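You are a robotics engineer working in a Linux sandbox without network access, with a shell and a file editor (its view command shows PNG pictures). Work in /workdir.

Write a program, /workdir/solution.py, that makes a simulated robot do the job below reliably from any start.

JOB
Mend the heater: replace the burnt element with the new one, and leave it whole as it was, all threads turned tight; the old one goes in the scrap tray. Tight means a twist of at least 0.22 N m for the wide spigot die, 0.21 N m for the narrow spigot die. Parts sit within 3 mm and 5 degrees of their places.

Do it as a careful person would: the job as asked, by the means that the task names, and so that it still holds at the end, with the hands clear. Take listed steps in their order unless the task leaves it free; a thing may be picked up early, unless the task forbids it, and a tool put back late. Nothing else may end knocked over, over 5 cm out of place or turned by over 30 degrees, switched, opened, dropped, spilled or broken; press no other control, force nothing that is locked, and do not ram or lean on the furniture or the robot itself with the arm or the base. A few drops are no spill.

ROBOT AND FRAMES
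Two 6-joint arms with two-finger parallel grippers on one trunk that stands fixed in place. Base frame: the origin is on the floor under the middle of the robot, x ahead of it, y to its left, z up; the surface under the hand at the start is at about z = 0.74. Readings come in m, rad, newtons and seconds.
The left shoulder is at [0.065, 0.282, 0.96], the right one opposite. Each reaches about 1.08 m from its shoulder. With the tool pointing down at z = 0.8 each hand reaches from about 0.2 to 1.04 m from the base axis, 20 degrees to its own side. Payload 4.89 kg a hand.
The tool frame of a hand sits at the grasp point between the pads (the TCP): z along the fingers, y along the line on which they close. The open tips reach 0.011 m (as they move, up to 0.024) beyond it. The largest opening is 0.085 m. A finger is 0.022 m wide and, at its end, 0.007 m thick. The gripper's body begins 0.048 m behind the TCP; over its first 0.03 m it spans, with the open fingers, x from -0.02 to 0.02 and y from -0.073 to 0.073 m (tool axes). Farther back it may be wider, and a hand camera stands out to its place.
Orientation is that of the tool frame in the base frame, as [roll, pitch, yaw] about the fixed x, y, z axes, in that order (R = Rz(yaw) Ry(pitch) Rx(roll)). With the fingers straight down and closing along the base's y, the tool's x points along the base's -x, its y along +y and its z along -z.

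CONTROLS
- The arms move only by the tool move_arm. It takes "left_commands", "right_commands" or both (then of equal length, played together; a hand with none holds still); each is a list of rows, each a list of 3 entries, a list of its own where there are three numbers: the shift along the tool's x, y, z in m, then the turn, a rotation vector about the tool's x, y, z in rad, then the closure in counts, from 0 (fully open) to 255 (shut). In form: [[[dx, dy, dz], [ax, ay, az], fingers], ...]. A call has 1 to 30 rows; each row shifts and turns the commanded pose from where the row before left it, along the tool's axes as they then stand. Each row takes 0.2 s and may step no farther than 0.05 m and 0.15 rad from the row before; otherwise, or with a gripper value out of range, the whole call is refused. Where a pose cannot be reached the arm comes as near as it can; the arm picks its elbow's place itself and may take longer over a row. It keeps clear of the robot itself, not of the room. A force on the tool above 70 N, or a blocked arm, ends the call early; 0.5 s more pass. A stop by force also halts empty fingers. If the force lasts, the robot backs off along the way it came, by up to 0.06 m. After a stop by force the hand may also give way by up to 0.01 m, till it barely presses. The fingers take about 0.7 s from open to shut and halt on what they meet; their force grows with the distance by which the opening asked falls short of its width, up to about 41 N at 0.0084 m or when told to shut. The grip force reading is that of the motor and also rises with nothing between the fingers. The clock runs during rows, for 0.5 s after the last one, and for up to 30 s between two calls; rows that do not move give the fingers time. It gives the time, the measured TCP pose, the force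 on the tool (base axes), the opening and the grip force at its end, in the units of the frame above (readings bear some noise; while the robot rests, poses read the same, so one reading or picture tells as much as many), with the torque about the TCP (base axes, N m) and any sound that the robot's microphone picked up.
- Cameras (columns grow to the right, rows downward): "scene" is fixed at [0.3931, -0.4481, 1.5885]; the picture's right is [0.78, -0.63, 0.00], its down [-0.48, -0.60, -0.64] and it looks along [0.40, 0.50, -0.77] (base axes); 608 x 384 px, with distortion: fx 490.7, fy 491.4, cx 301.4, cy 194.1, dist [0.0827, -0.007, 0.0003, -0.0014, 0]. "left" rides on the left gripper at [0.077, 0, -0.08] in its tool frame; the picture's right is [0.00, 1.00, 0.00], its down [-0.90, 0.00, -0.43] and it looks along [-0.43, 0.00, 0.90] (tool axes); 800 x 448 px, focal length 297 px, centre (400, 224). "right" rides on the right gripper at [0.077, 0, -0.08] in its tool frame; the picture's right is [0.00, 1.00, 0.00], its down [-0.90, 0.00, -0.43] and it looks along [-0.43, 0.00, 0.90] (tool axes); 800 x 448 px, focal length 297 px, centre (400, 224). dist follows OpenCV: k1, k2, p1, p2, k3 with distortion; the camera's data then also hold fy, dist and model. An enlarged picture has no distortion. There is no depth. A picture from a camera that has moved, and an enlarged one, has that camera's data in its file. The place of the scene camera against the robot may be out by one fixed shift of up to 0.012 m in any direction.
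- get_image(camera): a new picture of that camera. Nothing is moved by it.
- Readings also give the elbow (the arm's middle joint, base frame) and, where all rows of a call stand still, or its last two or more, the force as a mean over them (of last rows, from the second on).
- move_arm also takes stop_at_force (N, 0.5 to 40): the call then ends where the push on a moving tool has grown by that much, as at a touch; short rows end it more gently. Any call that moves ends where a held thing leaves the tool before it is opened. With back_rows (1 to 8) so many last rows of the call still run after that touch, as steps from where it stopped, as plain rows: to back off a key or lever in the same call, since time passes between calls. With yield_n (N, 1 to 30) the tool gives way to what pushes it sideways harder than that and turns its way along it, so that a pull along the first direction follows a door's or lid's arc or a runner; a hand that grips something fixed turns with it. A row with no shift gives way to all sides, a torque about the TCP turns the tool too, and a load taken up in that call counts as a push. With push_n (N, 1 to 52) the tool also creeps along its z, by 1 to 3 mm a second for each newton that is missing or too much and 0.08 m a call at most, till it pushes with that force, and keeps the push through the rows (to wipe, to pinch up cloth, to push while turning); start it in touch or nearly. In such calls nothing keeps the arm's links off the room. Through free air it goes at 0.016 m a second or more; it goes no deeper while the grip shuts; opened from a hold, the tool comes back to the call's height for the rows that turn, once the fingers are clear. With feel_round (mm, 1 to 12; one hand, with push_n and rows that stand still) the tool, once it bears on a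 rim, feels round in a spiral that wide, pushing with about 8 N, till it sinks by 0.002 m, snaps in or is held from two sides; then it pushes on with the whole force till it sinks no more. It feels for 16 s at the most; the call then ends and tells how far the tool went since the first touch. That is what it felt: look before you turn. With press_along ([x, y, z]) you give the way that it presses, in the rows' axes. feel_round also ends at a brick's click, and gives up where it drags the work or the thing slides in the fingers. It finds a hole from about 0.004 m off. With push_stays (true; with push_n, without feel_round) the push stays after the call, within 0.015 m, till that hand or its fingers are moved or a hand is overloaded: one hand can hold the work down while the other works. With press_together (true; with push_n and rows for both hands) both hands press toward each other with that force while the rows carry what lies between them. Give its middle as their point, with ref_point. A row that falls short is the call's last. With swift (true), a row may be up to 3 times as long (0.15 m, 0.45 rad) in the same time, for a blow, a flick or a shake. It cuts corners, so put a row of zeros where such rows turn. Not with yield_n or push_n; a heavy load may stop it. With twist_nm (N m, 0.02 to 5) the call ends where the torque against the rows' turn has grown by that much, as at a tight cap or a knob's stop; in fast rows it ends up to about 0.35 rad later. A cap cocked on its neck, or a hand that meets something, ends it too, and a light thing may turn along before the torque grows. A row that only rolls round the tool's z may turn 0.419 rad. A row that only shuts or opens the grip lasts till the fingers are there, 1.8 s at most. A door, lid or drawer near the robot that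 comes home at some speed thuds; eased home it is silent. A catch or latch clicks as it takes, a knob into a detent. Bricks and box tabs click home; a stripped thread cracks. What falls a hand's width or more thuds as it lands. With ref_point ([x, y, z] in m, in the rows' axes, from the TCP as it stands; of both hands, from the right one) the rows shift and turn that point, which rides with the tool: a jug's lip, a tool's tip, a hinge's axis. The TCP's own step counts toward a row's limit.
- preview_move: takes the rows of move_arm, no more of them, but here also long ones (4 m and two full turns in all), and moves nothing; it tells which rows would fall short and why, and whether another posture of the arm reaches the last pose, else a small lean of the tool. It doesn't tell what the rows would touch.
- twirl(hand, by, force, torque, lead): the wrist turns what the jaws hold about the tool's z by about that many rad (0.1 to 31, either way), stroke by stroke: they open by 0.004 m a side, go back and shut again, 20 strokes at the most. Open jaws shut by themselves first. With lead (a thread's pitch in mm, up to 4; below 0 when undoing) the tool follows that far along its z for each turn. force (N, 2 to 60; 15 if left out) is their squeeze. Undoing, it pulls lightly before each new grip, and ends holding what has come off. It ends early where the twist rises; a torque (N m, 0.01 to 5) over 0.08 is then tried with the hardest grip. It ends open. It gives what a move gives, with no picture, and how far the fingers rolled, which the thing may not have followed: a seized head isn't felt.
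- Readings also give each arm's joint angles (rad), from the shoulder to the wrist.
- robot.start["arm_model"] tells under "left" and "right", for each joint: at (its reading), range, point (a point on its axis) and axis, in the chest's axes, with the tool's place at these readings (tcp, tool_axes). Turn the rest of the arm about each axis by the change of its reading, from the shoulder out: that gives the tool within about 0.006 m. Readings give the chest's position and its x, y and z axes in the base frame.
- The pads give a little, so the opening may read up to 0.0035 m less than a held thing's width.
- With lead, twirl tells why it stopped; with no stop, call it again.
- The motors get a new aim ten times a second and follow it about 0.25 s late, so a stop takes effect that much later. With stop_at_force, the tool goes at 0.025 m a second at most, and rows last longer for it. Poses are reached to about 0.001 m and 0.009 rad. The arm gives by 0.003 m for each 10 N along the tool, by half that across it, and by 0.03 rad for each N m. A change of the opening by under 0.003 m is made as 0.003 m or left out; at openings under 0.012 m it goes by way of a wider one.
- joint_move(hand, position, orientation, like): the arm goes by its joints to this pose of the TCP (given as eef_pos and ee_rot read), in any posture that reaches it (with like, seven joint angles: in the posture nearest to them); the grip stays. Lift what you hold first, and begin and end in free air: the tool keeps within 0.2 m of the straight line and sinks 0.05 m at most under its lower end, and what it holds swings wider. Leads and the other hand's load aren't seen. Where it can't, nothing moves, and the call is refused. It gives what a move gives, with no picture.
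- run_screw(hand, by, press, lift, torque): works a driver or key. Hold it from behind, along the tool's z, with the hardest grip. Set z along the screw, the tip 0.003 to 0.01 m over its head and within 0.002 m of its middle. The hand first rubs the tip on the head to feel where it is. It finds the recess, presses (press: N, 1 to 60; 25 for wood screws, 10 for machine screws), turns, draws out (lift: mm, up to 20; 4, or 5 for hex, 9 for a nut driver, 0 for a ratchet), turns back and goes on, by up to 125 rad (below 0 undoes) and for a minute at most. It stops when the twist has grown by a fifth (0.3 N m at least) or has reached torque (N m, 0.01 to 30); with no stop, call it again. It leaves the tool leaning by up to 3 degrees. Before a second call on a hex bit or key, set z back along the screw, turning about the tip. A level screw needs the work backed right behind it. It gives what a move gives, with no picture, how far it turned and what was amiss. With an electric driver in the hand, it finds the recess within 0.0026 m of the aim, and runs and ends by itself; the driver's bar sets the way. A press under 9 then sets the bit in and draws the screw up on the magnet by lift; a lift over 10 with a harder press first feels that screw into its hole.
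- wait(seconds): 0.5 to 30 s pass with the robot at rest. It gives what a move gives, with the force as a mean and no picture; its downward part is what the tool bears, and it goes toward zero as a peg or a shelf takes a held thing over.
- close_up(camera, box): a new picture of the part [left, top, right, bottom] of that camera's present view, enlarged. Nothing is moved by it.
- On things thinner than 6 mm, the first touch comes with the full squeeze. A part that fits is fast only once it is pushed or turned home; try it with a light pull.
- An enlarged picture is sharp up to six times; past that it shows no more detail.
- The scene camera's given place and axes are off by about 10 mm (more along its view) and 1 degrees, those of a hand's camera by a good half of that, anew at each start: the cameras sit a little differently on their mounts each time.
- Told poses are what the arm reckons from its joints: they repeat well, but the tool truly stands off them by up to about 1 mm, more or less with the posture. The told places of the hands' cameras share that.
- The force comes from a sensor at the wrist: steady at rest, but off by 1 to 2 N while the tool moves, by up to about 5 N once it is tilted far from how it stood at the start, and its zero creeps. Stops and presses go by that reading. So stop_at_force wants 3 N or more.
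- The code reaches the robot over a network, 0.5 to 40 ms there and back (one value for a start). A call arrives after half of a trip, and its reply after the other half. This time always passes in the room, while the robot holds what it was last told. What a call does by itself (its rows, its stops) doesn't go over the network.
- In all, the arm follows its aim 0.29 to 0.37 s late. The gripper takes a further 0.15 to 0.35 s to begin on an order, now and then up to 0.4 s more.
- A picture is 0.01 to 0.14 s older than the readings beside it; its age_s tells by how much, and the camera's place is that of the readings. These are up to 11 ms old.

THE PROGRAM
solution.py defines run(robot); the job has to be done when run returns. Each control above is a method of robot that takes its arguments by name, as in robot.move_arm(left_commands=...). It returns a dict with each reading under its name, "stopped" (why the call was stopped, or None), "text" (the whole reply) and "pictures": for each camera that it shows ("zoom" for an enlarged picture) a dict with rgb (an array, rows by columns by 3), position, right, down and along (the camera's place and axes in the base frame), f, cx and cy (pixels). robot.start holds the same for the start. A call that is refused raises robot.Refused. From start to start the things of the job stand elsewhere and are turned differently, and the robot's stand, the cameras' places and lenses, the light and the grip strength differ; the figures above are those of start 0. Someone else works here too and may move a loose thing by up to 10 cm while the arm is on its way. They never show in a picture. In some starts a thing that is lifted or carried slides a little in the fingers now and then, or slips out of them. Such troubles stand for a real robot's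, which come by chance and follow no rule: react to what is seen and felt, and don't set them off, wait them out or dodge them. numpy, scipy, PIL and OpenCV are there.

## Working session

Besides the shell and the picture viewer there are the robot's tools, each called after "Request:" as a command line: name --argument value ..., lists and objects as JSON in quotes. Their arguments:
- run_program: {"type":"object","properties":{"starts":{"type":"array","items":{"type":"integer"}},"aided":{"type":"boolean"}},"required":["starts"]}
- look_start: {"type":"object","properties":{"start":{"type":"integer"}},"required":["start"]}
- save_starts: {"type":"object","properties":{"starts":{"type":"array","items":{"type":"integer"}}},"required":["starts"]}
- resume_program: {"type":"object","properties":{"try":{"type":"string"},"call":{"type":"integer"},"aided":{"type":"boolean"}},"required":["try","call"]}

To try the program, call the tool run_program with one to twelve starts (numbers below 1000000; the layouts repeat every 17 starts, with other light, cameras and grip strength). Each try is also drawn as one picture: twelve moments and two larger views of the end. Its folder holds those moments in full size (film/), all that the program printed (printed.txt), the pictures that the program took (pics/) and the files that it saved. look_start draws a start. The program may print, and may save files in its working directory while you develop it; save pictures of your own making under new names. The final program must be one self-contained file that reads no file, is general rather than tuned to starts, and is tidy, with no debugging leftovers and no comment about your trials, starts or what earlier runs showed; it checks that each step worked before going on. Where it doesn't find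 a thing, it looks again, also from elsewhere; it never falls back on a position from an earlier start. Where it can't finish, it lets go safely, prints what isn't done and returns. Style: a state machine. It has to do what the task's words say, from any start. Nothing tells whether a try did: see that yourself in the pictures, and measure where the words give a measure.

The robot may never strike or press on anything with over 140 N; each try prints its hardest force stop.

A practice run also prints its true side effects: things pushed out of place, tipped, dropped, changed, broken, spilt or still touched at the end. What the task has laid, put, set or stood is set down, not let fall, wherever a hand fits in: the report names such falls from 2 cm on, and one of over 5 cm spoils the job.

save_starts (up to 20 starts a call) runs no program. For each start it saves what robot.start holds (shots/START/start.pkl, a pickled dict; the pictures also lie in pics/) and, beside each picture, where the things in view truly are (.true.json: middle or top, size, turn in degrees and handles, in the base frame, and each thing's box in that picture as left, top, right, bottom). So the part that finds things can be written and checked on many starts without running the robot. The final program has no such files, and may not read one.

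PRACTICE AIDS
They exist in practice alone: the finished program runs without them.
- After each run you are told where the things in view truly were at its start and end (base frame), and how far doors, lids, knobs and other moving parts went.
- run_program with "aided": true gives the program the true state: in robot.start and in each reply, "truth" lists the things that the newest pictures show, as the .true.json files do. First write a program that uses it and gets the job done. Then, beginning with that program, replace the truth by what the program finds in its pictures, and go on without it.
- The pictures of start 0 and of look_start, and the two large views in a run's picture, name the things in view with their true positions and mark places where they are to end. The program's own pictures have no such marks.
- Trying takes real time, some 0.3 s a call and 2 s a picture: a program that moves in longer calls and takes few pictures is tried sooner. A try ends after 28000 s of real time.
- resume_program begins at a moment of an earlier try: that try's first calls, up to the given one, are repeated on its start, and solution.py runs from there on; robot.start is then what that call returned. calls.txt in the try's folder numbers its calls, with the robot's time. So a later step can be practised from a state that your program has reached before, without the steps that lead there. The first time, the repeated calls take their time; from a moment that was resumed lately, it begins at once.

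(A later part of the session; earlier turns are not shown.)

```bash
cd /workdir/dev; cat p0_head.py p1_shape.py p2_parts.py
```

```text
import collections
import copy
import enum
import functools
import itertools
import math

import cv2
import numpy as np
from scipy.optimize import least_squares
from scipy.spatial.transform import Rotation

MM = 0.001
X, Y, Z = np.eye(3)
ORIGIN = np.eye(4)
DOWN = np.diag([-1.0, 1.0, -1.0])

# The gripper: closure counts, the openings they give, and the fingertips' reach beyond the tool point.
CLOSURES = (255, 200, 160, 140, 120, 100, 80, 40, 0)
GAPS = np.array([0, 18.5, 31.2, 38.5, 45.1, 52.4, 58.3, 72.4, 85.1]) * MM
TIP_REACHES = np.array([24.2, 24.1, 23.6, 22.8, 21.7, 20.4, 19.4, 15.5, 10.9]) * MM


class Trouble(Exception):
    """A step has not worked."""


# ---------------------------------------------------------------- poses

def rot(axis, angle):
    return cv2.Rodrigues(np.asarray(axis, float) * angle)[0]


def rotvec(R):
    return Rotation.from_matrix(R).as_rotvec()


def pose(position=(0, 0, 0), rotation=None):
    T = np.eye(4)
    T[:3, 3] = position
    if rotation is not None:
        T[:3, :3] = rotation
    return T


def flat_pose(x, y, z, yaw=0.0):
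    return pose((x, y, z), rot((0, 0, 1), yaw))


def facing_down(yaw):
    return rot(Z, yaw) @ DOWN


def nudge(step):
    """The pose for a 6-vector of shift and rotation vector."""
    return pose(step[:3], rot(step[3:], 1))


def offset(A, B):
    """The 6-vector that takes pose A to pose B, in A's axes."""
    D = inverse(A) @ B
    return np.r_[D[:3, 3], rotvec(D[:3, :3])]


def inverse(T):
    return pose(-T[:3, :3].T @ T[:3, 3], T[:3, :3].T)


def moved(T, shift):
    return pose(T[:3, 3] + shift, T[:3, :3])


def turned(T, rotation, centre):
    return pose(centre + rotation @ (T[:3, 3] - centre), rotation @ T[:3, :3])


def apply(T, points):
    return np.asarray(points, float) @ T[:3, :3].T + T[:3, 3]


def distance(A, B):
    return np.linalg.norm(A[:3, 3] - B[:3, 3])


def heading(T):
    return math.atan2(-T[0, 1], T[1, 1])


def swing(a, b):
    """The rotation vector that takes direction a to direction b the shortest way."""
    axis = np.cross(a, b)
    return unit(axis) * math.atan2(np.linalg.norm(axis), a @ b)


def wrap(angle):
    return (angle + math.pi) % (2 * math.pi) - math.pi


def unit(v):
    return v / np.maximum(np.linalg.norm(v, axis=-1, keepdims=True), 1e-12)


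# ---------------------------------------------------------------- shapes

class Shape:
    """Edges, round rods and convex solids of a rigid thing. Built in mm, kept in m."""

    def __init__(self):
        self.points = np.zeros((0, 3))
        self.tangents = np.zeros((0, 3))
        self.radii = np.zeros(0)
        self.solids = []
        self.corners = np.zeros((0, 3))
        self.labels = []  #DEV

    def _add(self, points, tangents, radius=0.0):
        self.points = np.vstack([self.points, points * MM])
        self.tangents = np.vstack([self.tangents, unit(tangents)])
        self.radii = np.r_[self.radii, np.full(len(points), radius * MM)]
        self.labels += [len(set(self.labels))] * len(points)  #DEV

    def line(self, a, b, radius=0.0, step=2.5):
        """A straight edge, or with a radius the two outlines of a rod."""
        a, b = np.array(a, float), np.array(b, float)
        n = max(1, round(np.linalg.norm(b - a) / step))
        points = a + np.outer((np.arange(n) + 0.5) / n, b - a)
        for r in {radius, -radius}:
            self._add(points, np.tile(b - a, (n, 1)), r)

    def rim(self, corners, z, closed=True, step=2.5):
        corners = [(x, y, z) for x, y in corners]
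        for a, b in zip(corners, corners[1:] + corners[:closed]):
            self.line(a, b, step=step)

    def arc(self, x, y, z, r, start=0.0, sweep=2 * math.pi, radius=0.0, step=2.0):
        n = max(8, round(r * sweep / step))
        a = start + sweep * (np.arange(n) + 0.5) / n
        c, s, zero = np.cos(a), np.sin(a), np.zeros(n)
        for side in {radius, -radius}:
            self._add(np.c_[x + r * c, y + r * s, zero + z], np.c_[-s, c, zero], side)

    def prism(self, corners, low, high):
        """A convex solid over an anticlockwise outline; it hides the edges behind it."""
        a = np.array(corners, float) * MM
        d = unit(np.roll(a, -1, 0) - a)
        normals = np.c_[d[:, 1], -d[:, 0], np.zeros(len(a))]
        sides = np.c_[normals, (normals[:, :2] * a).sum(1)]
        self.solids.append(np.vstack([sides, [0, 0, 1, high * MM], [0, 0, -1, -low * MM]]))
        for z in (low, high):
            self.corners = np.vstack([self.corners, np.c_[a, np.full(len(a), z * MM)]])
        return self

    def block(self, corners, low, high):
        """A prism with all its edges."""
        corners = [tuple(c) for c in corners]
        for z in (low, high):
            self.rim(corners, z, step=6)
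        for x, y in corners:
            self.line((x, y, low), (x, y, high), step=6)
        self.prism(corners, low, high)

    def post(self, x, y, r, low, high):
        a = np.arange(16) * math.pi / 8
        self.prism(np.c_[x + r * np.cos(a), y + r * np.sin(a)], low, high)

    def join(self, other, T):
        self.points = np.vstack([self.points, apply(T, other.points)])
        self.tangents = np.vstack([self.tangents, other.tangents @ T[:3, :3].T])
        self.radii = np.r_[self.radii, other.radii]
        self.solids += other.solids_at(T)
        self.corners = np.vstack([self.corners, apply(T, other.corners)])
        self.labels += [l + 100 * (1 + max(self.labels + [-100]) // 100) for l in other.labels]  #DEV
        return self

    def solids_at(self, T):
        return [move_solid(T, s) for s in self.solids]

    def resting(self, rotation):
        """The pose with this rotation that has the shape's lowest corner at z = 0."""
        return pose(-Z * (self.corners @ rotation[2]).min(), rotation)

    def seen_from(self, eye):
        """The edge points for an eye at this place in the shape's own frame."""
        sight = eye - self.points
        sight -= self.tangents * (sight * self.tangents).sum(1, keepdims=True)
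        sine = np.abs(self.radii) / np.maximum(np.linalg.norm(sight, axis=1), 0.03)
        sight = unit(sight)
        across = np.cross(self.tangents, sight) * (self.radii * np.sqrt(1 - sine ** 2))[:, None]
        return self.points + across + sight * (np.abs(self.radii) * sine)[:, None]


def move_solid(T, planes):
    normals = planes[:, :3] @ T[:3, :3].T
    return np.c_[normals, planes[:, 3] + normals @ T[:3, 3]]


def hidden(points, eye, solids, skin):
    """Which points have a solid, grown by skin, between them and the eye."""
    out = np.zeros(len(points), bool)
    for planes in solids:
        outside = points @ planes[:, :3].T - planes[:, 3] - skin
        rate = (eye - points) @ planes[:, :3].T
        t = -outside / np.where(np.abs(rate) < 1e-9, 1e-9, rate)
        enter = np.where(rate < 0, t, 0.0).max(1).clip(0)
        leave = np.where(rate >= 0, t, 1.0).min(1).clip(None, 1)
        out |= enter < leave
    return out


def clearance(points, solids):
    """About how far the nearest of the points stays outside the solids."""
    if not solids:
        return 1.0
    planes = np.vstack(solids)
    firsts = np.cumsum([0] + [len(s) for s in solids[:-1]])
    return np.maximum.reduceat(planes[:, :3] @ points.T - planes[:, 3:], firsts).min()


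def box(x0, x1, y0, y1):
    return [(x0, y0), (x1, y0), (x1, y1), (x0, y1)]


def mirrored(half):
    """The anticlockwise outline whose left half, from tail to nose, is given."""
    return [(x, -y) for x, y in half] + half[::-1]


# The heater's frame: x towards its nose, z up, the origin under the wide die's stud.

STUD_PITCH = 66
PLATE_SIDE = [(-51.6, 26), (78, 21.3), (92, 15.6), (97.6, 8.8)]


def die_shape(r):
    s = Shape()
    s.arc(0, 0, 30, r - 2)
    s.arc(0, 0, 27.7, r)
    s.arc(0, 0, 10.2, r + 1.35)
    s.arc(0, 0, 0.4, r + 1.35)
    s.line((0, 0, 13), (0, 0, 27), radius=r)
    s.line((0, 0, 0), (0, 0, 10), radius=r + 1.35)
    s.post(0, 0, r, 0, 27.7)
    s.post(0, 0, r + 1.35, 0, 10.2)
    s.post(0, 0, r - 2, 27.7, 30)
    return s


def plate_shape():
    s = Shape()
    outline = mirrored(PLATE_SIDE)
    s.rim(outline, 9.9)
    s.rim(outline, 0.3)
    for x in (0, STUD_PITCH):
        s.arc(x, 0, 10, 4.5, step=0.8)
    s.prism(outline, 0, 10)
    return s


def shield_shape():
    s = Shape()
    length, width, height = 25.85, 27.8, 22.5
    s.rim(box(-length, length, -width, width), height)
    for y in (-width, width):
        s.line((-length, y, 0), (length, y, 0))
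        for x in (-length, length):
            s.line((x, y, 0), (x, y, 22))
    for x in (-19, 0, 19):
        for y in range(-20, 21, 10):
            s.arc(x, y, height, 1.9)
    s.prism(box(-length, length, -width, width), 21, height)
    s.prism(box(-length, length, -width, -26.6), 0, 22)
    s.prism(box(-length, length, 26.6, width), 0, 22)
    return s


def element_shape():
    s = Shape()
    block, bend = box(-7.9, 7.9, -19.8, 19.8), 140
    s.rim(block, 21.8)
    s.rim(block, 0.2)
    for x, y in block:
        s.line((x, y, 1), (x, y, 21))
    for y in (-13, 13):
        s.line((8, y, 4), (bend, y, 4), radius=4, step=4)
        s.prism(box(8, bend + 10, y - 2.8, y + 2.8), 1.2, 6.8)
    s.arc(bend, 0, 4, 13, -math.pi / 2, math.pi, radius=4, step=2.5)
    s.prism(block, 0, 22)
    s.prism(box(bend + 10.2, bend + 15.8, -8, 8), 1.2, 6.8)
    return s


def stud_shape():
    s = Shape()
    s.arc(0, 0, 34, 3, step=0.8)
    s.line((0, 0, 15), (0, 0, 32), radius=4, step=1.5)
    s.post(0, 0, 3.7, 14, 33)
    return s


def grooved_shape():
    s = Shape()
    outline = mirrored([(-56.3, 26)] + PLATE_SIDE[1:])
    s.rim(outline, 13.8, closed=False)
    s.rim(outline, 0.2, closed=False)
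    tail = [(-56.3, 26), (-96, 26), (-96, -26), (-56.3, -26)]
    s.rim(tail, 5.8, closed=False)
    s.rim(tail, 0.2, closed=False)
    for r, x in ((8.1, -51.8), (17.4, -56.3)):
        s.arc(71.4, 0, 14, r, -math.pi / 2, math.pi)
        for y in (-r, r):
            s.line((x, y, 14), (71.4, y, 14), step=4)
    s.line((-51.8, -8.1, 14), (-51.8, 8.1, 14), step=1.5)
    for y in (-1, 1):
        s.line((-56.3, 17.4 * y, 14), (-56.3, 26 * y, 14), step=1.5)
    for x in (0, STUD_PITCH):
        s.join(stud_shape(), pose((x * MM, 0, 0)))
    s.prism(outline, 0, 14)
    s.prism(box(-96, -56.3, -26, 26), 0, 6)
    return s


def tray_shape():
    s = Shape()
    for side, z in itertools.product((-1, 1), (0.5, 24.5)):
        s.line((-92, side * 45, z), (92, side * 45, z), step=6)
        s.line((side * 105, -33, z), (side * 105, 33, z), step=3)
    for wall in (box(-105, 105, -45, -41), box(-105, 105, 41, 45), box(-105, -101, -45, 45), box(101, 105, -45, 45)):
        s.prism(wall, 0, 25)
    return s


def leaflet_shape():
    """A card that leans back on a stand. The origin is the middle of its foot; x points back."""
    s = Shape()
    s.line((0, -211, 0), (0, 211, 0), step=12)
    for y in (-211, 211):
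        s.line((0, y, 0), (140, y, 250), step=12)
    s.join(Shape().prism([(0, 0), (193, 0), (148, 265)], -211, 211), pose(rotation=rot(X, math.pi / 2)))
    return s


@functools.lru_cache(maxsize=None)
def hand_shape(gap):
    """The gripper, its camera and the wrist in the tool frame, at an opening in whole mm."""
    s, side = Shape(), Shape()
    y, tip = gap / 2, tip_reach(gap * MM) / MM
    for half_width, outline in (
            (11, [(y, tip), (y, tip - 38), (y + 7.5, tip - 38), (y + 7.5, tip)]),
            (14, [(y + 3, tip - 24), (y + 3, tip - 58), (y + 31, tip - 58), (y + 31, tip - 46), (y + 10, tip - 24)]),
            (20, [(y + 18, tip - 45), (8, -80), (8, -100), (68, -100), (68, -84), (y + 31, tip - 48)])):
        for corners in (outline, [(-a, b) for a, b in outline[::-1]]):
            side.block(corners, -half_width, half_width)
    s.join(side, pose(rotation=np.array([Y, Z, X]).T))
    s.block(box(-20, 20, -42, 42), -80, -48)
    s.block(box(52, 116, -26, 26), -140, -68)
    ring = np.arange(12) * math.pi / 6
    s.block(np.c_[np.cos(ring), np.sin(ring)] * 50, -260, -80)
    return s


def tip_reach(gap):
    """How far the fingertips stand beyond the tool point."""
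    return np.interp(gap, GAPS, TIP_REACHES)
```

```bash
cd /workdir/dev; cat p3_vision.py p4_arm.py
```

```text
# ---------------------------------------------------------------- pictures and fitting

def camera_pose(picture):
    axes = np.stack([picture["right"], picture["down"], picture["along"]], 1)
    return pose(picture["position"], Rotation.from_matrix(axes).as_matrix())


class View:
    """One picture of a hand's camera, with the solids that may stand in its way."""

    def __init__(self, picture, mount_error, hand=()):
        self.rgb = picture["rgb"]
        self.picture = picture  #DEV
        self.told = camera_pose(picture)
        self.camera = self.told @ mount_error
        self.focal = picture["f"]
        self.centre = np.array([picture["cx"], picture["cy"]]) - 0.5
        self.hand, self.blinds = list(hand), list(hand)
        self.outlines_only = False
        self.smooth = cv2.GaussianBlur(np.sqrt(self.rgb.astype(np.float32) + 8) * 16, (0, 0), 0.8)

    def reduced_to(self, colour_test):
        """The same view with no edges but the outlines of one colour."""
        view = copy.copy(self)
        view.outlines_only = True
        mask = colour_test(*np.moveaxis(cv2.GaussianBlur(self.rgb.astype(np.float32), (0, 0), 0.7), 2, 0))
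        view.smooth = cv2.GaussianBlur(np.dstack([mask * np.float32(80)] * 3), (0, 0), 1.0)
        return view

    @property
    def eye(self):
        return self.camera[:3, 3]

    def project(self, points, camera=None):
        local = apply(inverse(self.camera if camera is None else camera), points)
        return local[..., :2] / np.maximum(local[..., 2:], 1e-3) * self.focal + self.centre

    def inside(self, pixels, margin=3):
        h, w = self.rgb.shape[:2]
        return ((pixels > margin) & (pixels < (w - 1 - margin, h - 1 - margin))).all(-1)

    def sample(self, pixels, image=None):
        pixels = np.clip(pixels, -9, 9000).astype(np.float32)
        return cv2.remap(self.smooth if image is None else image, pixels[..., 0], pixels[..., 1],
                         cv2.INTER_LINEAR, borderMode=cv2.BORDER_REPLICATE)

    def colour(self, points):
        """The median colour at those of the points that are in sight, or None."""
        pixels = self.project(points)
        seen = self.inside(pixels) & ~hidden(points, self.eye, self.blinds, 0)
        return np.median(self.sample(pixels[None, seen], self.rgb)[0], 0) if seen.any() else None


class Edges:
    """The edge points of a shape that a view shows, and the picture's edges beside them."""

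    def __init__(self, view, shape, T, reach):
        eye = apply(inverse(T), view.eye)
        local = shape.seen_from(eye)
        world = apply(T, local)
        pixels = view.project(world)
        keep = ~hidden(local, eye, shape.solids, -0.4 * MM)
        if view.outlines_only:
            keep &= ~hidden(2 * local - eye, eye, shape.solids, -0.4 * MM)
        self.facing = int(keep.sum())
        keep &= view.inside(pixels)
        keep[keep] = ~hidden(world[keep], view.eye, view.blinds, 1.5 * MM)
        self.view, self.local, self.pixels = view, local[keep], pixels[keep]
        self.count = int(keep.sum())
        self.keep = keep  #DEV
        if self.count == 0:
            return
        world = world[keep]
        along = unit(view.project(world + shape.tangents[keep] @ T[:3, :3].T * 1e-4) - self.pixels)
        self.normals = np.c_[along[:, 1], -along[:, 0]]
        self.scale = view.focal / apply(inverse(view.camera), world)[:, 2]
        self._search(along, reach)

    def _search(self, along, reach):
        span = math.ceil(reach * np.median(self.scale)) + 2
        steps = np.arange(-span - 1, span + 1.25, 0.5)
        line = self.pixels[:, None] + steps[None, :, None] * self.normals[:, None]
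        before, middle, after = (self.view.sample(line + k * along[:, None]) for k in (-1.2, 0, 1.2))
        profile = (before + middle + after) / 3
        slope = np.linalg.norm(profile[:, 2:] - profile[:, :-2], axis=2)
        slant = np.linalg.norm(after - before, axis=2)[:, 1:-1] / 2.4
        left, peak, right = slope[:, :-2], slope[:, 1:-1], slope[:, 2:]
        is_peak = (peak >= left) & (peak > right) & (peak > 2.0) & (slant[:, 1:-1] < 0.5 * peak + 1.0)
        where = steps[2:-2] + 0.25 * (right - left) / np.maximum(2 * peak - left - right, 1e-6) * is_peak
        strength = is_peak * peak ** 2 / (peak ** 2 + 6.0 ** 2)
        near = np.exp(-2.0 * (where / (reach * self.scale[:, None] + 1.5)) ** 2)
        best = (strength * near * peak ** 0.25).argmax(1)
        rows = np.arange(self.count)
        self.found = where[rows, best]
        self.strength = strength[rows, best]

    def support(self):
        """The share of the edges that the picture bears out, in the direction where it is least."""
        hits = self.strength * (np.abs(self.found) < 0.7 + 0.4 * MM * self.scale)
        expected = self.normals.T @ self.normals + 0.5 * np.eye(2)
        return np.linalg.eigvals(np.linalg.solve(expected, self.normals.T * hits @ self.normals)).real.min()

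    def misses(self, T, camera):
        """How far the found edges lie from the shape's, in pixels."""
        shift = self.view.project(apply(T, self.local), camera) - self.pixels
        return self.found - (shift * self.normals).sum(1)


class Fit:
    """Fits a shape's pose to the edges in some views, and on request the camera's mount too.

    The spread says how far the pose may be from the guess, as six standard deviations in the axes
    of the pivot, which is a frame on the shape. The share says how much of the shape is in sight,
    the quality how much of that the pictures bear out.
    """

    def __init__(self, shape, guess, views, spread, reach, pivot=ORIGIN, mount_spread=(), start=None):
        self.shape, self.guess, self.views, self.pivot = shape, guess, views, pivot
        self.spread = np.r_[spread, mount_spread]
        self.x = np.zeros(len(self.spread)) if start is None else start
        self.mount_guess = inverse(views[0].told) @ views[0].camera
        while reach > 0.6 * MM:
            self._improve(reach)
            reach *= 0.7
        for _ in range(2):
            self._improve(0.6 * MM)
        self.pose = self._pose(self.x)
        edges = self._edges(0.6 * MM)
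        self.quality = sum(e.support() for e in edges) / len(views)
        self.share = sum(e.count / e.facing for e in edges) / len(views)

    def _pose(self, x):
        return self.guess @ self.pivot @ nudge(x[:6]) @ inverse(self.pivot)

    def _mount(self, x):
        return self.mount_guess @ nudge(x[6:]) if len(x) > 6 else self.mount_guess

    def _edges(self, reach):
        self.mount_error = self._mount(self.x)
        for view in self.views:
            view.camera = view.told @ self.mount_error
        edges = (Edges(view, self.shape, self._pose(self.x), reach) for view in self.views)
        return [e for e in edges if e.count]

    def _improve(self, reach):
        edges = self._edges(reach)
        if not edges:
            return

        def misses(x):
            T, mount = self._pose(x), self._mount(x)
            return np.concatenate([e.misses(T, e.view.told @ mount) for e in edges])

        scale = np.concatenate([e.scale for e in edges])
        strength = np.concatenate([e.strength for e in edges])
        r = misses(self.x)
        J = np.stack([(r - misses(self.x + 1e-6 * d)) / 1e-6 for d in np.eye(len(self.x))], 1)
        noise, width = 1.0 + 0.5 * MM * scale, 0.4 + 0.35 * reach * scale
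        prior, step = self.spread ** -2.0, np.zeros(len(self.x))
        for _ in range(5):
            weight = strength / noise ** 2 / (1 + ((r - J @ step) / width) ** 2) ** 2
            step = np.linalg.solve(J.T @ (J * weight[:, None]) + np.diag(prior),
                                   J.T @ (weight * r) - prior * self.x)
        self.x = self.x + step


def thorough_fit(shape, guess, views, spread, reach, pivot):
    """The best of several fits from slightly different starts, since glints can mislead one."""
    fits = [Fit(shape, guess, views, spread, reach, pivot)]
    if 0.2 < fits[0].quality < 0.85:
        kicks = np.diag(np.minimum(spread, (0, 1.5 * MM, 0, 0, 0, 0.025)))[[1, 5]]
        starts = [np.zeros(6)] + [fits[0].x + side * kick for kick in kicks for side in (-1, 1)]
        fits += [Fit(shape, guess, views, spread, 2 * MM, pivot, start=start) for start in starts]
    return max(fits, key=lambda fit: fit.quality + 0.02 * (fit is fits[0]))


def edge_maps(view, xs, ys, z):
    """How strongly the level plane at z shows an edge near each grid point, for 8 directions."""
    cell = xs[1] - xs[0]
    grid = np.stack([*np.meshgrid(xs, ys), np.full((len(ys), len(xs)), z)], -1)
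    pixels = view.project(grid)
    blur = 0.3 * cell * view.focal / np.linalg.norm(view.eye - grid.mean((0, 1)))
    flat = view.sample(pixels, cv2.GaussianBlur(view.smooth, (0, 0), max(blur, 0.3)))
    gx, gy = (cv2.Sobel(flat, cv2.CV_32F, *d) / 4 for d in ((1, 0), (0, 1)))
    slopes = [np.linalg.norm(gy * math.cos(a) - gx * math.sin(a), axis=2) for a in np.arange(8) * math.pi / 8]
    maps = []
    for k in range(8):
        clear = np.maximum(slopes[k] - 1.2 * slopes[(k + 4) % 8], 0) ** 2
        near = cv2.dilate(clear / (clear + 12.0 ** 2), np.ones((3, 3)))
        maps.append(np.where(view.inside(pixels), near - 0.6 * cv2.blur(near, (13, 13)), 0.1).astype(np.float32))
    return np.array(maps)


def top_edges(shape, count):
    """Some of the edge points that show from anywhere above, with their directions."""
    middle = shape.points.mean(0)
    keep = np.abs(shape.tangents[:, 2]) < 0.9
    for side in (X, Y, -X, -Y):
        eye = middle + Z + 0.3 * side
        keep &= ~hidden(shape.seen_from(eye), eye, shape.solids, -0.4 * MM)
    chosen = np.random.default_rng(0).permutation(np.flatnonzero(keep))[:count]
    return shape.seen_from(middle + Z)[chosen], shape.tangents[chosen]


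def search(views, shape, centre, radius, yaws, lies):
    """The likeliest poses of a shape within a radius of the centre, the best first.

    Each is one of the lies, put at the centre's level and turned by a yaw in the given range.
    """
    cell, middle = 2 * MM, shape.points.mean(0)
    pad = math.ceil((np.linalg.norm(shape.points - middle, axis=1) + np.abs(shape.radii)).max() / cell) + 1
    n = math.ceil(radius / cell)
    xs, ys = (c + np.arange(-n - pad, n + pad + 1) * cell for c in centre[:2])
    eye = np.mean([view.eye for view in views], 0)

    @functools.lru_cache(maxsize=None)
    def maps(level):
        return np.mean([edge_maps(view, xs, ys, centre[2] + level * cell) for view in views], 0)

    found = []
    for lie in lies:
        lie = moved(lie, -apply(lie, middle) * (1, 1, 0))
        points, tangents = top_edges(Shape().join(shape, lie), 90)
        planes = [maps(round(z / cell)) for z in points[:, 2]]
        size = np.linalg.norm(points[:, :2], axis=1).max()
        best, best_yaw = np.full((2, 2 * n + 1, 2 * n + 1), -1e9, np.float32)
        for yaw in np.linspace(*yaws, 1 + math.ceil((yaws[1] - yaws[0]) * size / (2.5 * cell))):
            spots, ways = points @ rot(Z, yaw).T, tangents @ rot(Z, yaw).T
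            sight = spots + centre - eye
            ways = ways - sight * ways[:, 2:] / sight[:, 2:]
            ways = np.round(np.arctan2(ways[:, 1], ways[:, 0]) * 8 / math.pi).astype(int) % 8
            spots = np.round(spots / cell).astype(int) + pad
            score = sum(plane[w, j:j + 2 * n + 1, i:i + 2 * n + 1]
                        for plane, w, (i, j, _) in zip(planes, ways.tolist(), spots.tolist())) / len(points)
            best_yaw[score > best] = yaw
            best = np.maximum(best, score)
        for j, i in np.argwhere((best == cv2.dilate(best, np.ones((5, 5)))) & (best > 0.2)):
            found.append((best[j, i], (xs[i + pad], ys[j + pad], centre[2], float(best_yaw[j, i])), lie))
    return (flat_pose(*place) @ lie for _, place, lie in sorted(found, key=lambda peak: -peak[0]))


# ---------------------------------------------------------------- an arm

def lean_and_yaw(T):
    """Splits a tool's orientation into its lean from straight down and its yaw before leaning."""
    lean = swing(-Z, T[:3, 2])
    return lean, heading(rot(lean, -1) @ T[:3, :3] @ DOWN)


def even_steps(count):
    """Fractions of a way, with a soft start and end, no step of which exceeds 1 / count."""
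    speeds = np.ones(max(1, math.ceil(count))) if count <= 1 else np.r_[0.5, np.ones(math.ceil(count - 1)), 0.5]
    return np.cumsum(speeds) / speeds.sum()


class Arm:
    def __init__(self, robot, side):
        self.robot, self.side = robot, side
        start, model = robot.start, robot.start["arm_model"][side]
        chest = pose(start["chest position"], np.array(start["chest axes"]).T)
        self.home = np.array(model["at"])
        self.limits = np.array(model["range"])
        self.pivots = apply(chest, model["point"])
        self.axes = np.array(model["axis"]) @ chest[:3, :3].T
        self.home_tool = chest @ pose(model["tcp"], np.array(model["tool_axes"]).T)
        self.wrist_sense = np.sign(self.axes[-1] @ self.home_tool[:3, 2])
        self.rest = pose((0.52, math.copysign(0.36, self.pivots[0, 1]), 1.03), DOWN)
        self.read(start)
        self.closure = 0
        self.first_picture = start["pictures"][side]
        self.mount = inverse(self.tool) @ camera_pose(self.first_picture)
        self.mount_error = ORIGIN
        self.heater_level = None
        self.held = None
        self.grip = None

    def read(self, reply):
        def get(name):
            return np.array(reply[f"{self.side}_{name}"], float)

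        self.tool = pose(get("eef_pos"), Rotation.from_euler("xyz", get("ee_rot")).as_matrix())
        self.force, self.torque = get("contact_force"), get("ft_torque")
        self.gap, self.wrist = float(get("finger_gap")), get("joint angles")[-1]
        self.text = reply["text"]

    @property
    def position(self):
        return self.tool[:3, 3]

    @property
    def is_shut(self):
        return self.gap < 6 * MM

    @property
    def has_lost_part(self):
        return self.held is not None and self.is_shut

    # -- reach

    def chain(self, joints):
        """The tool's pose at these joint angles, with a point on each joint's axis and the axes."""
        T, pivots, axes = ORIGIN, [], []
        for pivot, axis, angle in zip(self.pivots, self.axes, joints - self.home):
            pivots.append(apply(T, pivot))
            axes.append(T[:3, :3] @ axis)
            T = T @ turned(ORIGIN, rot(axis, angle), pivot)
        return T @ self.home_tool, np.array(pivots), np.array(axes)

    def joints_for(self, goal):
        """The joint angles for a tool pose, or None where it is out of comfortable reach."""
        joints = self.home.copy()
        for _ in range(40):
            T, pivots, axes = self.chain(joints)
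            miss = np.r_[goal[:3, 3] - T[:3, 3], rotvec(goal[:3, :3] @ T[:3, :3].T)]
            if np.linalg.norm(miss) < 1e-4:
                joints[-1] = wrap(joints[-1])
                spare = np.minimum(joints - self.limits[:, 0], self.limits[:, 1] - joints)
                return joints if (spare[self.axes.any(1)] > 0.11).all() else None
            J = np.c_[np.cross(axes, T[:3, 3] - pivots), axes].T
            step = J.T @ np.linalg.solve(J @ J.T + 1e-5 * np.eye(6), miss)
            joints += step / max(1.0, np.abs(step[:-1]).max() / 0.4)
        return None

    def reaches(self, goal, solids=()):
        """Whether the tool can have this pose while elbow and wrist keep off the solids."""
        joints = self.joints_for(goal)
        return joints is not None and clearance(self.chain(joints)[1][-4:-1], solids) > 0.085

    def way_to(self, start, goal, wrist, wrist_then):
        """The poses between two poses as a function of the fraction, and the angle turned."""
        (lean, yaw), (lean_then, yaw_then) = lean_and_yaw(start), lean_and_yaw(goal)
        by_wrist = -self.wrist_sense * (wrist_then - wrist)
        turn = by_wrist + wrap(yaw_then - yaw - by_wrist)

        def between(s):
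            R = rot(lean + s * (lean_then - lean), 1) @ facing_down(yaw + s * turn)
            return pose(start[:3, 3] + s * (goal[:3, 3] - start[:3, 3]), R)

        return between, abs(turn) + np.linalg.norm(lean_then - lean)

    def path_through(self, stops):
        """Poses a row apart from the tool's pose through the stops, or None if one is out of reach."""
        step, turn_step = (0.025, 0.12) if self.held else (0.045, 0.145)
        path, wrist = [self.tool], self.wrist
        for stop in stops:
            joints = self.joints_for(stop)
            if joints is None:
                return None
            between, angle = self.way_to(path[-1], stop, wrist, joints[-1])
            count = max(distance(path[-1], stop) / step, angle / turn_step)
            if count > 0.01:
                path += [between(s) for s in even_steps(count)]
            wrist = joints[-1]
        return path

    def body(self, gap=None):
        return hand_shape(round((self.gap if gap is None else gap) / MM))

    def outline(self):
        """Points of the hand and of what it holds, in the tool frame."""
        points = self.body().points[::2]
        if self.held:
            points = np.vstack([points, apply(self.grip, self.held.outline)])
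        return points

    # -- moves

    def send(self, steps, **options):
        """Plays rows, given as 6-vectors. Returns whether the robot ended them early."""
        rows = [[[float(v) for v in s[:3]], [float(v) for v in s[3:]], self.closure] for s in steps]
        for first in range(0, len(rows), 30):
            reply = self.robot.move_arm(**{f"{self.side}_commands": rows[first:first + 30]}, **options)
            self.read(reply)
            if self.has_lost_part:
                raise Trouble(f"the {self.held.name} has slipped out of the fingers")
            if reply["stopped"]:
                return True
        return False

    def wait(self):
        self.read(self.robot.wait(seconds=1))

    def follow(self, path):
        if self.send([offset(a, b) for a, b in zip(path, path[1:])] + [np.zeros(6)]):
            raise Trouble(f"the {self.side} hand was stopped on its way")
        if distance(self.tool, path[-1]) > 0.012:
            raise Trouble(f"the {self.side} hand has not arrived")

    def line_to(self, goal, step):
        """Rows for a short straight way."""
        miss = offset(self.tool, goal)
        count = max(np.linalg.norm(miss[:3]) / step, np.linalg.norm(miss[3:]) / (4 * step))
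        path = [self.tool] + [self.tool @ nudge(miss * s) for s in even_steps(count)]
        return [offset(a, b) for a, b in zip(path, path[1:])]

    def settle(self, goal):
        """Brings the tool exactly to a pose close by."""
        for _ in range(3):
            miss = offset(self.tool, goal)
            if np.linalg.norm(miss[:3]) < 0.25 * MM and np.linalg.norm(miss[3:]) < 0.003:
                return
            self.send(self.line_to(goal, 0.012))

    def shift(self, vector, step=0.012, **options):
        count = max(1, math.ceil(np.linalg.norm(vector) / step))
        return self.send([np.r_[self.tool[:3, :3].T @ vector / count, 0, 0, 0]] * count, **options)

    def approach(self, point, slowly):
        """Moves the tool to a point, the last stretch slowly. Returns whether it met something."""
        way = (point - self.position) @ self.tool[:3, :3]
        length = np.linalg.norm(way)
        slowly = min(slowly, length)
        steps = []
        for stretch, step in ((length - slowly, 4.5 * MM), (slowly, 1.2 * MM)):
            count = math.ceil(stretch / step)
            steps += [np.r_[unit(way) * stretch / count, 0, 0, 0] for _ in range(count)]
        return self.send(steps, stop_at_force=4)

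    def lower(self, height, slowly):
        return self.approach(np.array([*self.position[:2], height]), slowly)

    def bear_down(self, force, zero, until=None):
        """Presses down step by step till the force is reached or the named sound is heard."""
        for _ in range(14):
            missing = force - (self.force[2] - zero)
            if missing < 1.5:
                break
            self.shift(-Z * min(missing * 0.45 * MM, 4 * MM), step=2 * MM)
            if until and until in self.text:
                return True
        return until is None and self.force[2] - zero > force - 3

    def feel_round(self):
        """Lets a part that bears on a rim feel round for its hole and sink in."""
        down = [float(v) for v in -self.tool[2, :3]]
        self.send([np.zeros(6)] * 3, push_n=8, feel_round=3, press_along=down)

    def room_to_roll(self, direction):
        """How far the wrist can still roll about the tool's z in this direction."""
        return self.limits[-1, 1] - 0.1 - direction * self.wrist_sense * self.wrist

    def roll(self, angle, pitch=0.0, step=0.41, **options):
        count = max(1, math.ceil(abs(angle) / step))
        return self.send([np.array([0, 0, pitch / (2 * math.pi), 0, 0, 1]) * angle / count] * count, **options)

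    def set_gap(self, gap):
        closure = round(float(np.interp(gap, GAPS, CLOSURES)))
        if closure != self.closure:
            self.closure = closure
            self.send([np.zeros(6)])

    def let_go(self, gap):
        self.held = None
        self.set_gap(gap)

    # -- pictures

    def picture(self, points=None):
        """A view of the hand's camera; with points, enlarged to show just them."""
        if points is None:
            picture = self.robot.get_image(camera=self.side)["pictures"][self.side]
        else:
            picture = self.robot.close_up(camera=self.side, box=self.frame_for(points))["pictures"]["zoom"]
        return self.view_of(picture)

    def view_of(self, picture):
        return View(picture, self.mount_error, self.body().solids_at(self.tool)[:6])

    def frame_for(self, points):
        plain = self.first_picture
        size = np.array(plain["rgb"].shape[1::-1], float)
        local = apply(inverse(self.tool @ self.mount @ self.mount_error), points)
        pixels = local[:, :2] / np.maximum(local[:, 2:], 0.02) * plain["f"] + (plain["cx"], plain["cy"])
        low, high = np.clip(pixels.min(0), 0, size), np.clip(pixels.max(0), 0, size)
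        frame = size * np.clip(((high - low + 36) / size).max(), 0.25, 1.0)
        corner = np.clip((low + high - frame) / 2, 0, size - frame)
        return [round(v) for v in (*corner, *(corner + frame))]
```

```bash
cd /workdir/dev; cat p5_bench.py
```

```text
# ---------------------------------------------------------------- the things on the bench

TABLE_LEVEL = 0.74
BOARD_THICKNESS = 10 * MM
FIXTURE_HEIGHT = 30 * MM
BOARD = np.array([(-368, -175), (372, 155)]) * MM
STUD_TOP = 34 * MM
TRAY_FLOOR = 4 * MM
TRAY_INSIDE = np.array([103, 43]) * MM
CARRY_HEIGHT = 35 * MM

ANY_YAW = (-math.pi, math.pi)
HALF_TURN = (0, math.pi)

# How far a pose may be from its guess: x, y, z in m and the turns about them in rad.
LEVEL = (6e-3, 6e-3, 0.7e-3, 2e-3, 2e-3, 0.1)
ROUGH = (8e-3, 8e-3, 5e-3, 0.015, 0.015, 0.1)
ASKEW = (6e-3, 6e-3, 6e-3, 0.1, 0.1, 0.1)
IN_FIXTURE = (2e-3, 2e-3, 1e-5, 1e-4, 1e-4, 0.02)
ON_SEAT = (1e-3, 1e-3, 3e-3, 0.01, 0.02, 0.02)
IN_GRIP = (0.5e-3, 0.5e-3, 0.3e-3, 4e-3, 4e-3, 0.01)
SLID = (4e-3, 1e-3, 4e-3, 0.02, 0.1, 0.03)
MOUNT = (6e-3, 6e-3, 6e-3, 0.012, 0.012, 0.012)

GOOD_FIT = 0.42
SURE_FIT = 0.6

# The tool's pose in a part's frame, the widths of the part and of the open fingers there, how far
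# the tool backs off to be clear of the part, its lean and yaw in degrees, and its drawbacks.
Grasp = collections.namedtuple("Grasp", "tool width opening backing lean yaw cost")


def is_orange(r, g, b):
    return r > 1.08 * g and g > 1.3 * b


def is_red(r, g, b):
    return r > 1.45 * np.maximum(g, b) + 6


def is_dark(r, g, b):
    return max(r, g, b) < 130


def is_brown(r, g, b):
    return r > 1.3 * b and b < 130


def is_pale(r, g, b):
    return min(r, g, b) > 90 and r < 1.5 * b


def is_plain(r, g, b):
    return r < 1.6 * b


def patch(x, y, z):
    """Nine points of a level face that spans these half lengths, at this height, in mm."""
    return np.array([(i * x, j * y, z) for i in (-1, 0, 1) for j in (-1, 0, 1)]) * MM


class Thing:
    """Something that can be found by its shape and by the colour of a patch on it.

    Its pose is None while it is not known. A thing with HALF_TURN yaws looks the same from both ends.
    """

    def __init__(self, name, shape, face, colour_test, yaws=ANY_YAW):
        self.name, self.shape, self.face, self.colour_test, self.yaws = name, shape, face, colour_test, yaws
        self.pose = self.last_pose = None

    def looks_right(self, view, T):
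        colour = view.colour(apply(T, self.face))
        return colour is not None and self.colour_test(*colour)

    def corners(self, T=None):
        return apply(self.pose if T is None else T, self.shape.corners)

    def lose(self):
        self.pose, self.last_pose = None, self.pose

    def find(self, T):
        """Takes on a measured pose, keeping the ends as they were if they look the same."""
        last = self.last_pose if self.pose is None else self.pose
        turned_round = self.yaws == HALF_TURN and last is not None and np.trace(last[:3, :2].T @ T[:3, :2]) < 0
        self.pose = T @ flat_pose(0, 0, 0, math.pi) if turned_round else T


class Part(Thing):
    """A part of the heater, with the hand that usually takes it and its seat. Lengths are in mm.

    The widths tell, for the tool's yaws in degrees, how wide it is between the fingers. These take
    it at one of the grip_xs, with their tips tip_level above its underside.
    """

    threaded = False

    def __init__(self, name, shape, face, colour_test, yaws, side, seat, widths, tip_level, grip_xs=(0,),
                 stands_proud=0):
        super().__init__(name, shape, face, colour_test, yaws)
        self.side, self.seat, self.stands_proud = side, pose(np.array(seat) * MM), stands_proud * MM
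        self.outline = np.vstack([shape.corners, shape.points[::4]])
        self.size = np.ptp(shape.corners, axis=0)
        self.topples = bool(self.size[0] < 3 * self.size[2])
        self.grasps = list(self.make_grasps(widths, tip_level, grip_xs))
        self.mounted = self.fastened = True
        self.finished = False

    def make_grasps(self, widths, tip_level, grip_xs):
        leans = (0, 10, -10, 20, -20, 30, -30, 60, -60) + self.topples * (180, 150, -150, 120, -120)
        for lean, yaw, x, higher, play in itertools.product(leans, widths, grip_xs, (0, 3), (13, 7)):
            R = rot(Z, math.radians(yaw)) @ rot(Y, math.radians(lean)) @ DOWN
            width, level = widths[yaw] * MM, (tip_level + higher + 11) * MM
            pads = np.array([x * MM, 0, level if abs(lean) < 90 else self.size[2] - level])
            tool = pose(pads + R[:, 2] * (11 * MM - tip_reach(width)), R)
            backing = tip_reach(width) - apply(inverse(tool), self.shape.corners)[:, 2].min() + 8 * MM
            cost = abs(lean) + 3 * higher + 3 * (13 - play) + abs(x - grip_xs[0]) + 3 * (widths[0] - widths[yaw])
            yield Grasp(tool, width, width + play * MM, backing, lean, yaw, cost)

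    def lies(self):
        """How it can be put down: upright or, on the way there, on its side."""
        return [self.shape.resting(rot(Y, angle)) for angle in (0, math.pi / 2)[:1 + self.topples]]

    def tumbles(self):
        """The tilts and heights in which it may have come to rest after a fall."""
        length, width, _ = self.size
        pitches, rolls = (np.linspace(-most, most, 1 + 2 * round(most / min(0.3, 0.02 / size)))
                          for most, size in ((math.pi / 2, length), (math.pi, width)))
        tilts = [rot(Y, pitch) @ rot(X, roll) for pitch in pitches for roll in rolls[1:]]
        return [moved(self.shape.resting(R), Z * height) for R in tilts if self.topples or R[2, 2] > 0.25
                for height in np.linspace(-0.01, 0.06, 8)]


class Die(Part):
    """A round part that screws onto a stud."""

    threaded = True

    def __init__(self, name, radius, colour_test, x):
        super().__init__(name, die_shape(radius), patch(radius / 3, radius / 3, 27), colour_test, HALF_TURN, "left",
                         seat=(x, 0, 24), widths=dict.fromkeys((0, 45, -45, 90, -90, 135, -135, 180), 2 * radius + 1),
                         tip_level=12, stands_proud=5)

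    def find(self, T):
        """Takes on a measured pose, turned about the die's axis so that its y is level."""
        x, y, z = T[:3, 2]
        towards = rot(Z, math.atan2(y, x))
        R = towards @ rot(Y, math.atan2(math.hypot(x, y), z))
        self.pose = pose(T[:3, 3], R @ towards.T if z > 0.98 else R)


class Bench:
    """What is known of the things and where they are."""

    def __init__(self, arms):
        self.arms = arms
        self.wide = Die("wide die", 19.55, is_orange, 0)
        self.narrow = Die("narrow die", 14.55, is_dark, STUD_PITCH)
        self.shield = Part("heat shield", shield_shape(), patch(10, 15, 22), is_plain, HALF_TURN, "right",
                           seat=(-67.8, 0, 7.2), widths={0: 56, 180: 56, 90: 52, -90: 52}, tip_level=8.5,
                           stands_proud=1.5)
        self.plate = Part("flat plate", plate_shape(), patch(30, 12, 10) + X * 0.01, is_plain, ANY_YAW, "left",
                          seat=(0, 0, 14), widths={180: 48.4, 0: 48.4}, tip_level=2, grip_xs=(20, -5, 45))
        self.burnt, self.new = (
            Part(name, element_shape(), patch(4, 12, 22), test, ANY_YAW, "right",
                 seat=(-68, 0, 6), widths={180: 40, 0: 40}, tip_level=10)
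            for name, test in (("burnt element", is_brown), ("new element", is_pale)))
        self.new.mounted = self.new.fastened = False
        self.parts = [self.burnt, self.new, self.plate, self.shield, self.wide, self.narrow]
        self.tray = Thing("scrap tray", tray_shape(), patch(85, 30, 4), is_red, HALF_TURN)
        self.leaflet = Thing("leaflet", leaflet_shape(), patch(0, 200, 5), is_plain)
        self.heater = Thing("heater", None, patch(9, 9, 54), is_orange)
        self.grooved = grooved_shape()
        self.fixture = Shape().prism(box(-112, 80, -38, 38), -30, 9)
        self.ground = Shape().prism(box(*BOARD.T.ravel() / MM), -50, -30).prism(box(-900, 900, -900, 900), -900, -40)
        self.no_go = []
        self.update_heater()

    def update_heater(self, T=None):
        """Brings the heater's shape, and the poses of the parts on it, up to date."""
        heater = self.heater
        heater.pose = heater.pose if T is None else T
        heater.shape = Shape().join(self.grooved, ORIGIN)
        for part in self.parts:
            if part.mounted:
                proud = Z * (0 if part.fastened else part.stands_proud)
                heater.shape.join(part.shape, moved(part.seat, proud))
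                part.pose = None if heater.pose is None else moved(self.seat_of(part), proud)

    def mark(self, part, mounted, fastened=False):
        part.mounted, part.fastened = mounted, fastened
        self.update_heater()

    def seat_of(self, part):
        T = self.heater.pose @ part.seat
        return pose(T[:3, 3]) if part.threaded else T

    @property
    def mat_level(self):
        return self.heater.pose[2, 3] - FIXTURE_HEIGHT

    def carry_level(self, part, T):
        """How high the part's underside must be lifted from this pose before it is carried."""
        low = part.corners(T)[:, 2].min()
        over_studs = self.heater.pose[2, 3] + STUD_TOP + 6 * MM
        return max(over_studs if low > self.heater.pose[2, 3] else self.mat_level + CARRY_HEIGHT, low + 0.012)

    def lifted(self, part, T):
        return moved(T, Z * (self.carry_level(part, T) - part.corners(T)[:, 2].min()))

    def solids(self, but=()):
        """The solids of all things whose places are known, apart from those named and those held."""
        held = [arm.held for arm in self.arms]
        solids = [s for thing in self.parts + [self.tray, self.leaflet]
                  if thing.pose is not None and thing not in but and thing not in held
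                  for s in thing.shape.solids_at(thing.pose)]
        if self.heater.pose is not None and self.heater not in but:
            solids += self.grooved.solids_at(self.heater.pose) + self.fixture.solids_at(self.heater.pose)
        return solids

    def floor(self):
        """The solids of the board and the table."""
        return [] if self.heater.pose is None else self.ground.solids_at(self.heater.pose)

    # -- judging

    def is_on_seat(self, part, T, proud=0.0):
        """Whether the pose is that of the part's seat, or above it by no more than proud."""
        miss = offset(self.seat_of(part), T)
        miss[2] -= np.clip(miss[2], 0, proud)
        return np.linalg.norm(miss[:3]) < 2.3 * MM and np.linalg.norm(miss[3:]) < 0.045

    def is_in_tray(self, part):
        corners = apply(inverse(self.tray.pose), part.corners())
        return (np.abs(corners[:, :2]) < TRAY_INSIDE).all() and corners[:, 2].max() < TRAY_FLOOR + part.size[2] + 4 * MM

    def lies_well(self, part):
        """Whether a loose part stands upright on the board or table, and touches nothing else."""
        return (part.pose[2, 2] > 0.99 and part.corners()[:, 2].min() < self.mat_level + 2.5 * MM
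                and clearance(apply(part.pose, part.outline), self.solids(but=[part])) > 2 * MM)

    # -- measuring

    def view_for(self, view, thing):
        """The view made ready for measuring one thing: the others may hide parts of it."""
        view = view.reduced_to(thing.colour_test) if thing is self.tray else copy.copy(view)
        but = [thing, self.heater] + [p for p in self.parts if p.mounted and thing is self.heater]
        view.blinds = view.hand + self.solids(but)
        for arm in self.arms:
            if arm.held not in (None, thing):
                view.blinds += arm.held.shape.solids_at(arm.tool @ arm.grip)
        return view

    def fit(self, views, thing, *tries, reach=4 * MM, pivot=ORIGIN):
        """The best sound fit from (guess, spread) pairs, or None. A later pair must fit clearly better."""
        views, best = [self.view_for(view, thing) for view in views], None
        for guess, spread in tries:
            fit = thorough_fit(thing.shape, guess, views, spread, reach, pivot)
            note_fit(views, thing, guess, spread, fit)  #DEV
            if best is None or fit.quality > best.quality + 0.06:
                best = fit
            if best.quality > 0.8:
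                break
        colours = [view.colour(apply(best.pose, thing.face)) for view in views]
        wrong = [not thing.colour_test(*colour) for colour in colours if colour is not None]
        return best if best.quality > GOOD_FIT and best.share > 0.3 and not (wrong and all(wrong)) else None

    def fit_loose(self, views, thing, guess):
        """Fits a thing that lies flat on the table, the board or the tray's floor, or in some other way."""
        flats = [flat_pose(*guess[:2, 3], self.mat_level + step, heading(guess)) for step in (-BOARD_THICKNESS, 0, TRAY_FLOOR)]
        tries = [(flat, LEVEL) for flat in flats if guess[2, 2] > 0.99 and distance(flat, guess) < 2 * MM]
        return self.fit(views, thing, *tries, (guess, ASKEW), reach=5 * MM)

    def spot(self, views, thing, centre, radius, spread=None, lies=(ORIGIN,)):
        """The best fit of a thing anywhere within a radius of the centre, or None."""
        ready, tried, fits = [self.view_for(view, thing) for view in views], [], []
        for T in itertools.islice(search(ready, thing.shape, np.array(centre), radius, thing.yaws, lies), 3000):
            points = apply(T, thing.shape.points[::10])
            if (not any(thing.looks_right(view, T) for view in ready)
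                    or any(np.linalg.norm(points - other, axis=1).max() < 0.012 for other in tried)):
                continue
            tried.append(points)
            fit = self.fit(views, thing, (T, spread), reach=5 * MM) if spread else self.fit_loose(views, thing, T)
            if fit and fit.share > 0.45:
                fits.append(fit)
            if len(tried) > 4 + math.sqrt(len(lies)) or fits and fits[-1].quality > 0.7:
                break
        return max(fits, key=lambda fit: fit.quality, default=None)

    # -- planning

    def obstacles_for(self, arm):
        other = next(a for a in self.arms if a is not arm)
        return self.solids() + self.floor() + other.body().solids_at(other.tool)

    def travel(self, arm, goal):
        """Moves the tool to a pose by a short way that keeps well clear of everything."""
        solids, outline = self.obstacles_for(arm), arm.outline()

        def room(T):
            return clearance(apply(T, outline), solids)

        least = min(4 * MM, room(arm.tool), room(goal)) - 1 * MM
        best, best_cost = None, math.inf
        for length, stops in sorted(routes(arm.tool, goal), key=lambda route: route[0]):
            path = arm.path_through(stops) if length < best_cost else None
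            if path is None:
                continue
            poses = [a @ nudge(offset(a, b) * s) for a, b in zip(path, path[1:]) for s in (1 / 3, 2 / 3, 1)]
            rooms = np.array([room(T) for T in poses] + [1.0])
            cost = length + 2.0 * np.maximum(0.016 - rooms, 0).sum()
            if rooms.min() > least and cost < best_cost:
                best, best_cost = path, cost
        if best is None:
            raise Trouble(f"the {arm.side} hand has no clear way")
        arm.follow(best)

    def vantage(self, arm, T, target):
        """The pose, or one drawn back towards the arm's shoulder, that is clear and within reach."""
        back = unit((arm.pivots[0] - target) * (1, 1, 0))
        solids, outline = self.obstacles_for(arm), arm.outline()
        for shift, lean in ((0, 0), (20, 0), (40, 0), (40, 10), (40, 20), (40, 30), (40, 40)):
            drawn = moved(turned(T, rot(np.cross(Z, back), math.radians(lean)), target), back * shift * MM)
            if clearance(apply(drawn, outline), solids) > 0.012 and arm.reaches(drawn):
                return drawn
        raise Trouble(f"the {arm.side} hand cannot get a view")

    def can_work(self, arm, part, place, grasp):
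        """Whether the hand fits round the part at this place, and can come and go with and without it."""
        tool = place @ grasp.tool
        if tool[2, 2] > -0.42:
            return False
        before, hand = tool @ pose(-Z * grasp.backing), arm.body(grasp.opening).points
        points = np.vstack([apply(tool, hand), apply(before, hand), apply(tool, arm.body(grasp.width).points)])
        leaflet = self.leaflet.shape.solids_at(self.leaflet.pose)
        return (clearance(points, self.solids(but=[part]) + self.floor()) > 0.5 * MM
                and clearance(points, leaflet) > 0.012
                and clearance(apply(grasp.tool, hand), part.shape.solids) > 0.5 * MM
                and all(arm.reaches(T, self.floor() + leaflet)
                        for T in (tool, before, self.lifted(part, place) @ grasp.tool)))

    def free_spots(self, part, lie):
        """Poses for the part on the bare board, the handiest first."""
        solids = self.solids(but=[part]) + self.no_go
        grid = itertools.product(np.arange(-0.30, 0.27, 0.015), np.arange(-0.12, 0.135, 0.015), [-FIXTURE_HEIGHT])
        shoulder = next(arm.pivots[0] for arm in self.arms if arm.side == part.side)
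        places = sorted(apply(self.heater.pose, list(grid)),
                        key=lambda place: np.linalg.norm(place - part.pose[:3, 3]) + 0.4 * np.abs(place - shoulder).sum())
        for turn in np.radians((0, 90, -90, 180, 45, -45, 135, -135)):
            spots = []
            for place in places:
                T = flat_pose(*place, heading(part.pose) + turn) @ lie
                if any(distance(T, spot) < 0.04 for spot in spots):
                    continue
                points = apply(T, part.outline)
                on_board = apply(inverse(self.heater.pose), points)[:, :2]
                if (((on_board > BOARD[0] + 0.02) & (on_board < BOARD[1] - 0.02)).all()
                        and clearance(points, solids) > 0.035):
                    spots.append(T)
            yield from spots

    def tray_spots(self, part):
        middle = (part.shape.corners.min(0) + part.shape.corners.max(0)) * (0.5, 0.5, 0)
        floor = self.tray.pose[:3, 3] + Z * TRAY_FLOOR
        return [flat_pose(*floor, heading(self.tray.pose) + yaw) @ pose(-middle) for yaw in HALF_TURN]


def slides_in_fingers():
    """Ways in which a part may have slid and swung between the pads, in the tool frame."""
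    for pitch, x, z in itertools.product((0, 0.15, -0.15, 0.3, -0.3), (0, 7, -7), (0, 7)):
        yield moved(turned(ORIGIN, rot(Y, pitch), Z * 0.015), np.array([x, 0, z]) * MM)


def routes(start, goal):
    """Ways from pose to pose, as their lengths and stops: straight, or up, across and down."""
    top = max(start[2, 3], goal[2, 3])
    ways = [[goal]]
    for rise in (0, 0.012, 0.025, 0.045, 0.075, 0.12):
        up, over = (moved(T, Z * (top + rise - T[2, 3])) for T in (start, goal))
        near_up, near_over = moved(up, -X * 0.1), moved(over, -X * 0.1)
        ways += [[up, over, goal], [up, goal], [over, goal], [up, near_up, near_over, over, goal]]
    for stops in ways:
        places = np.array([T[:3, 3] for T in [start] + stops])
        yield np.linalg.norm(np.diff(places, axis=0), axis=1).sum(), stops
```

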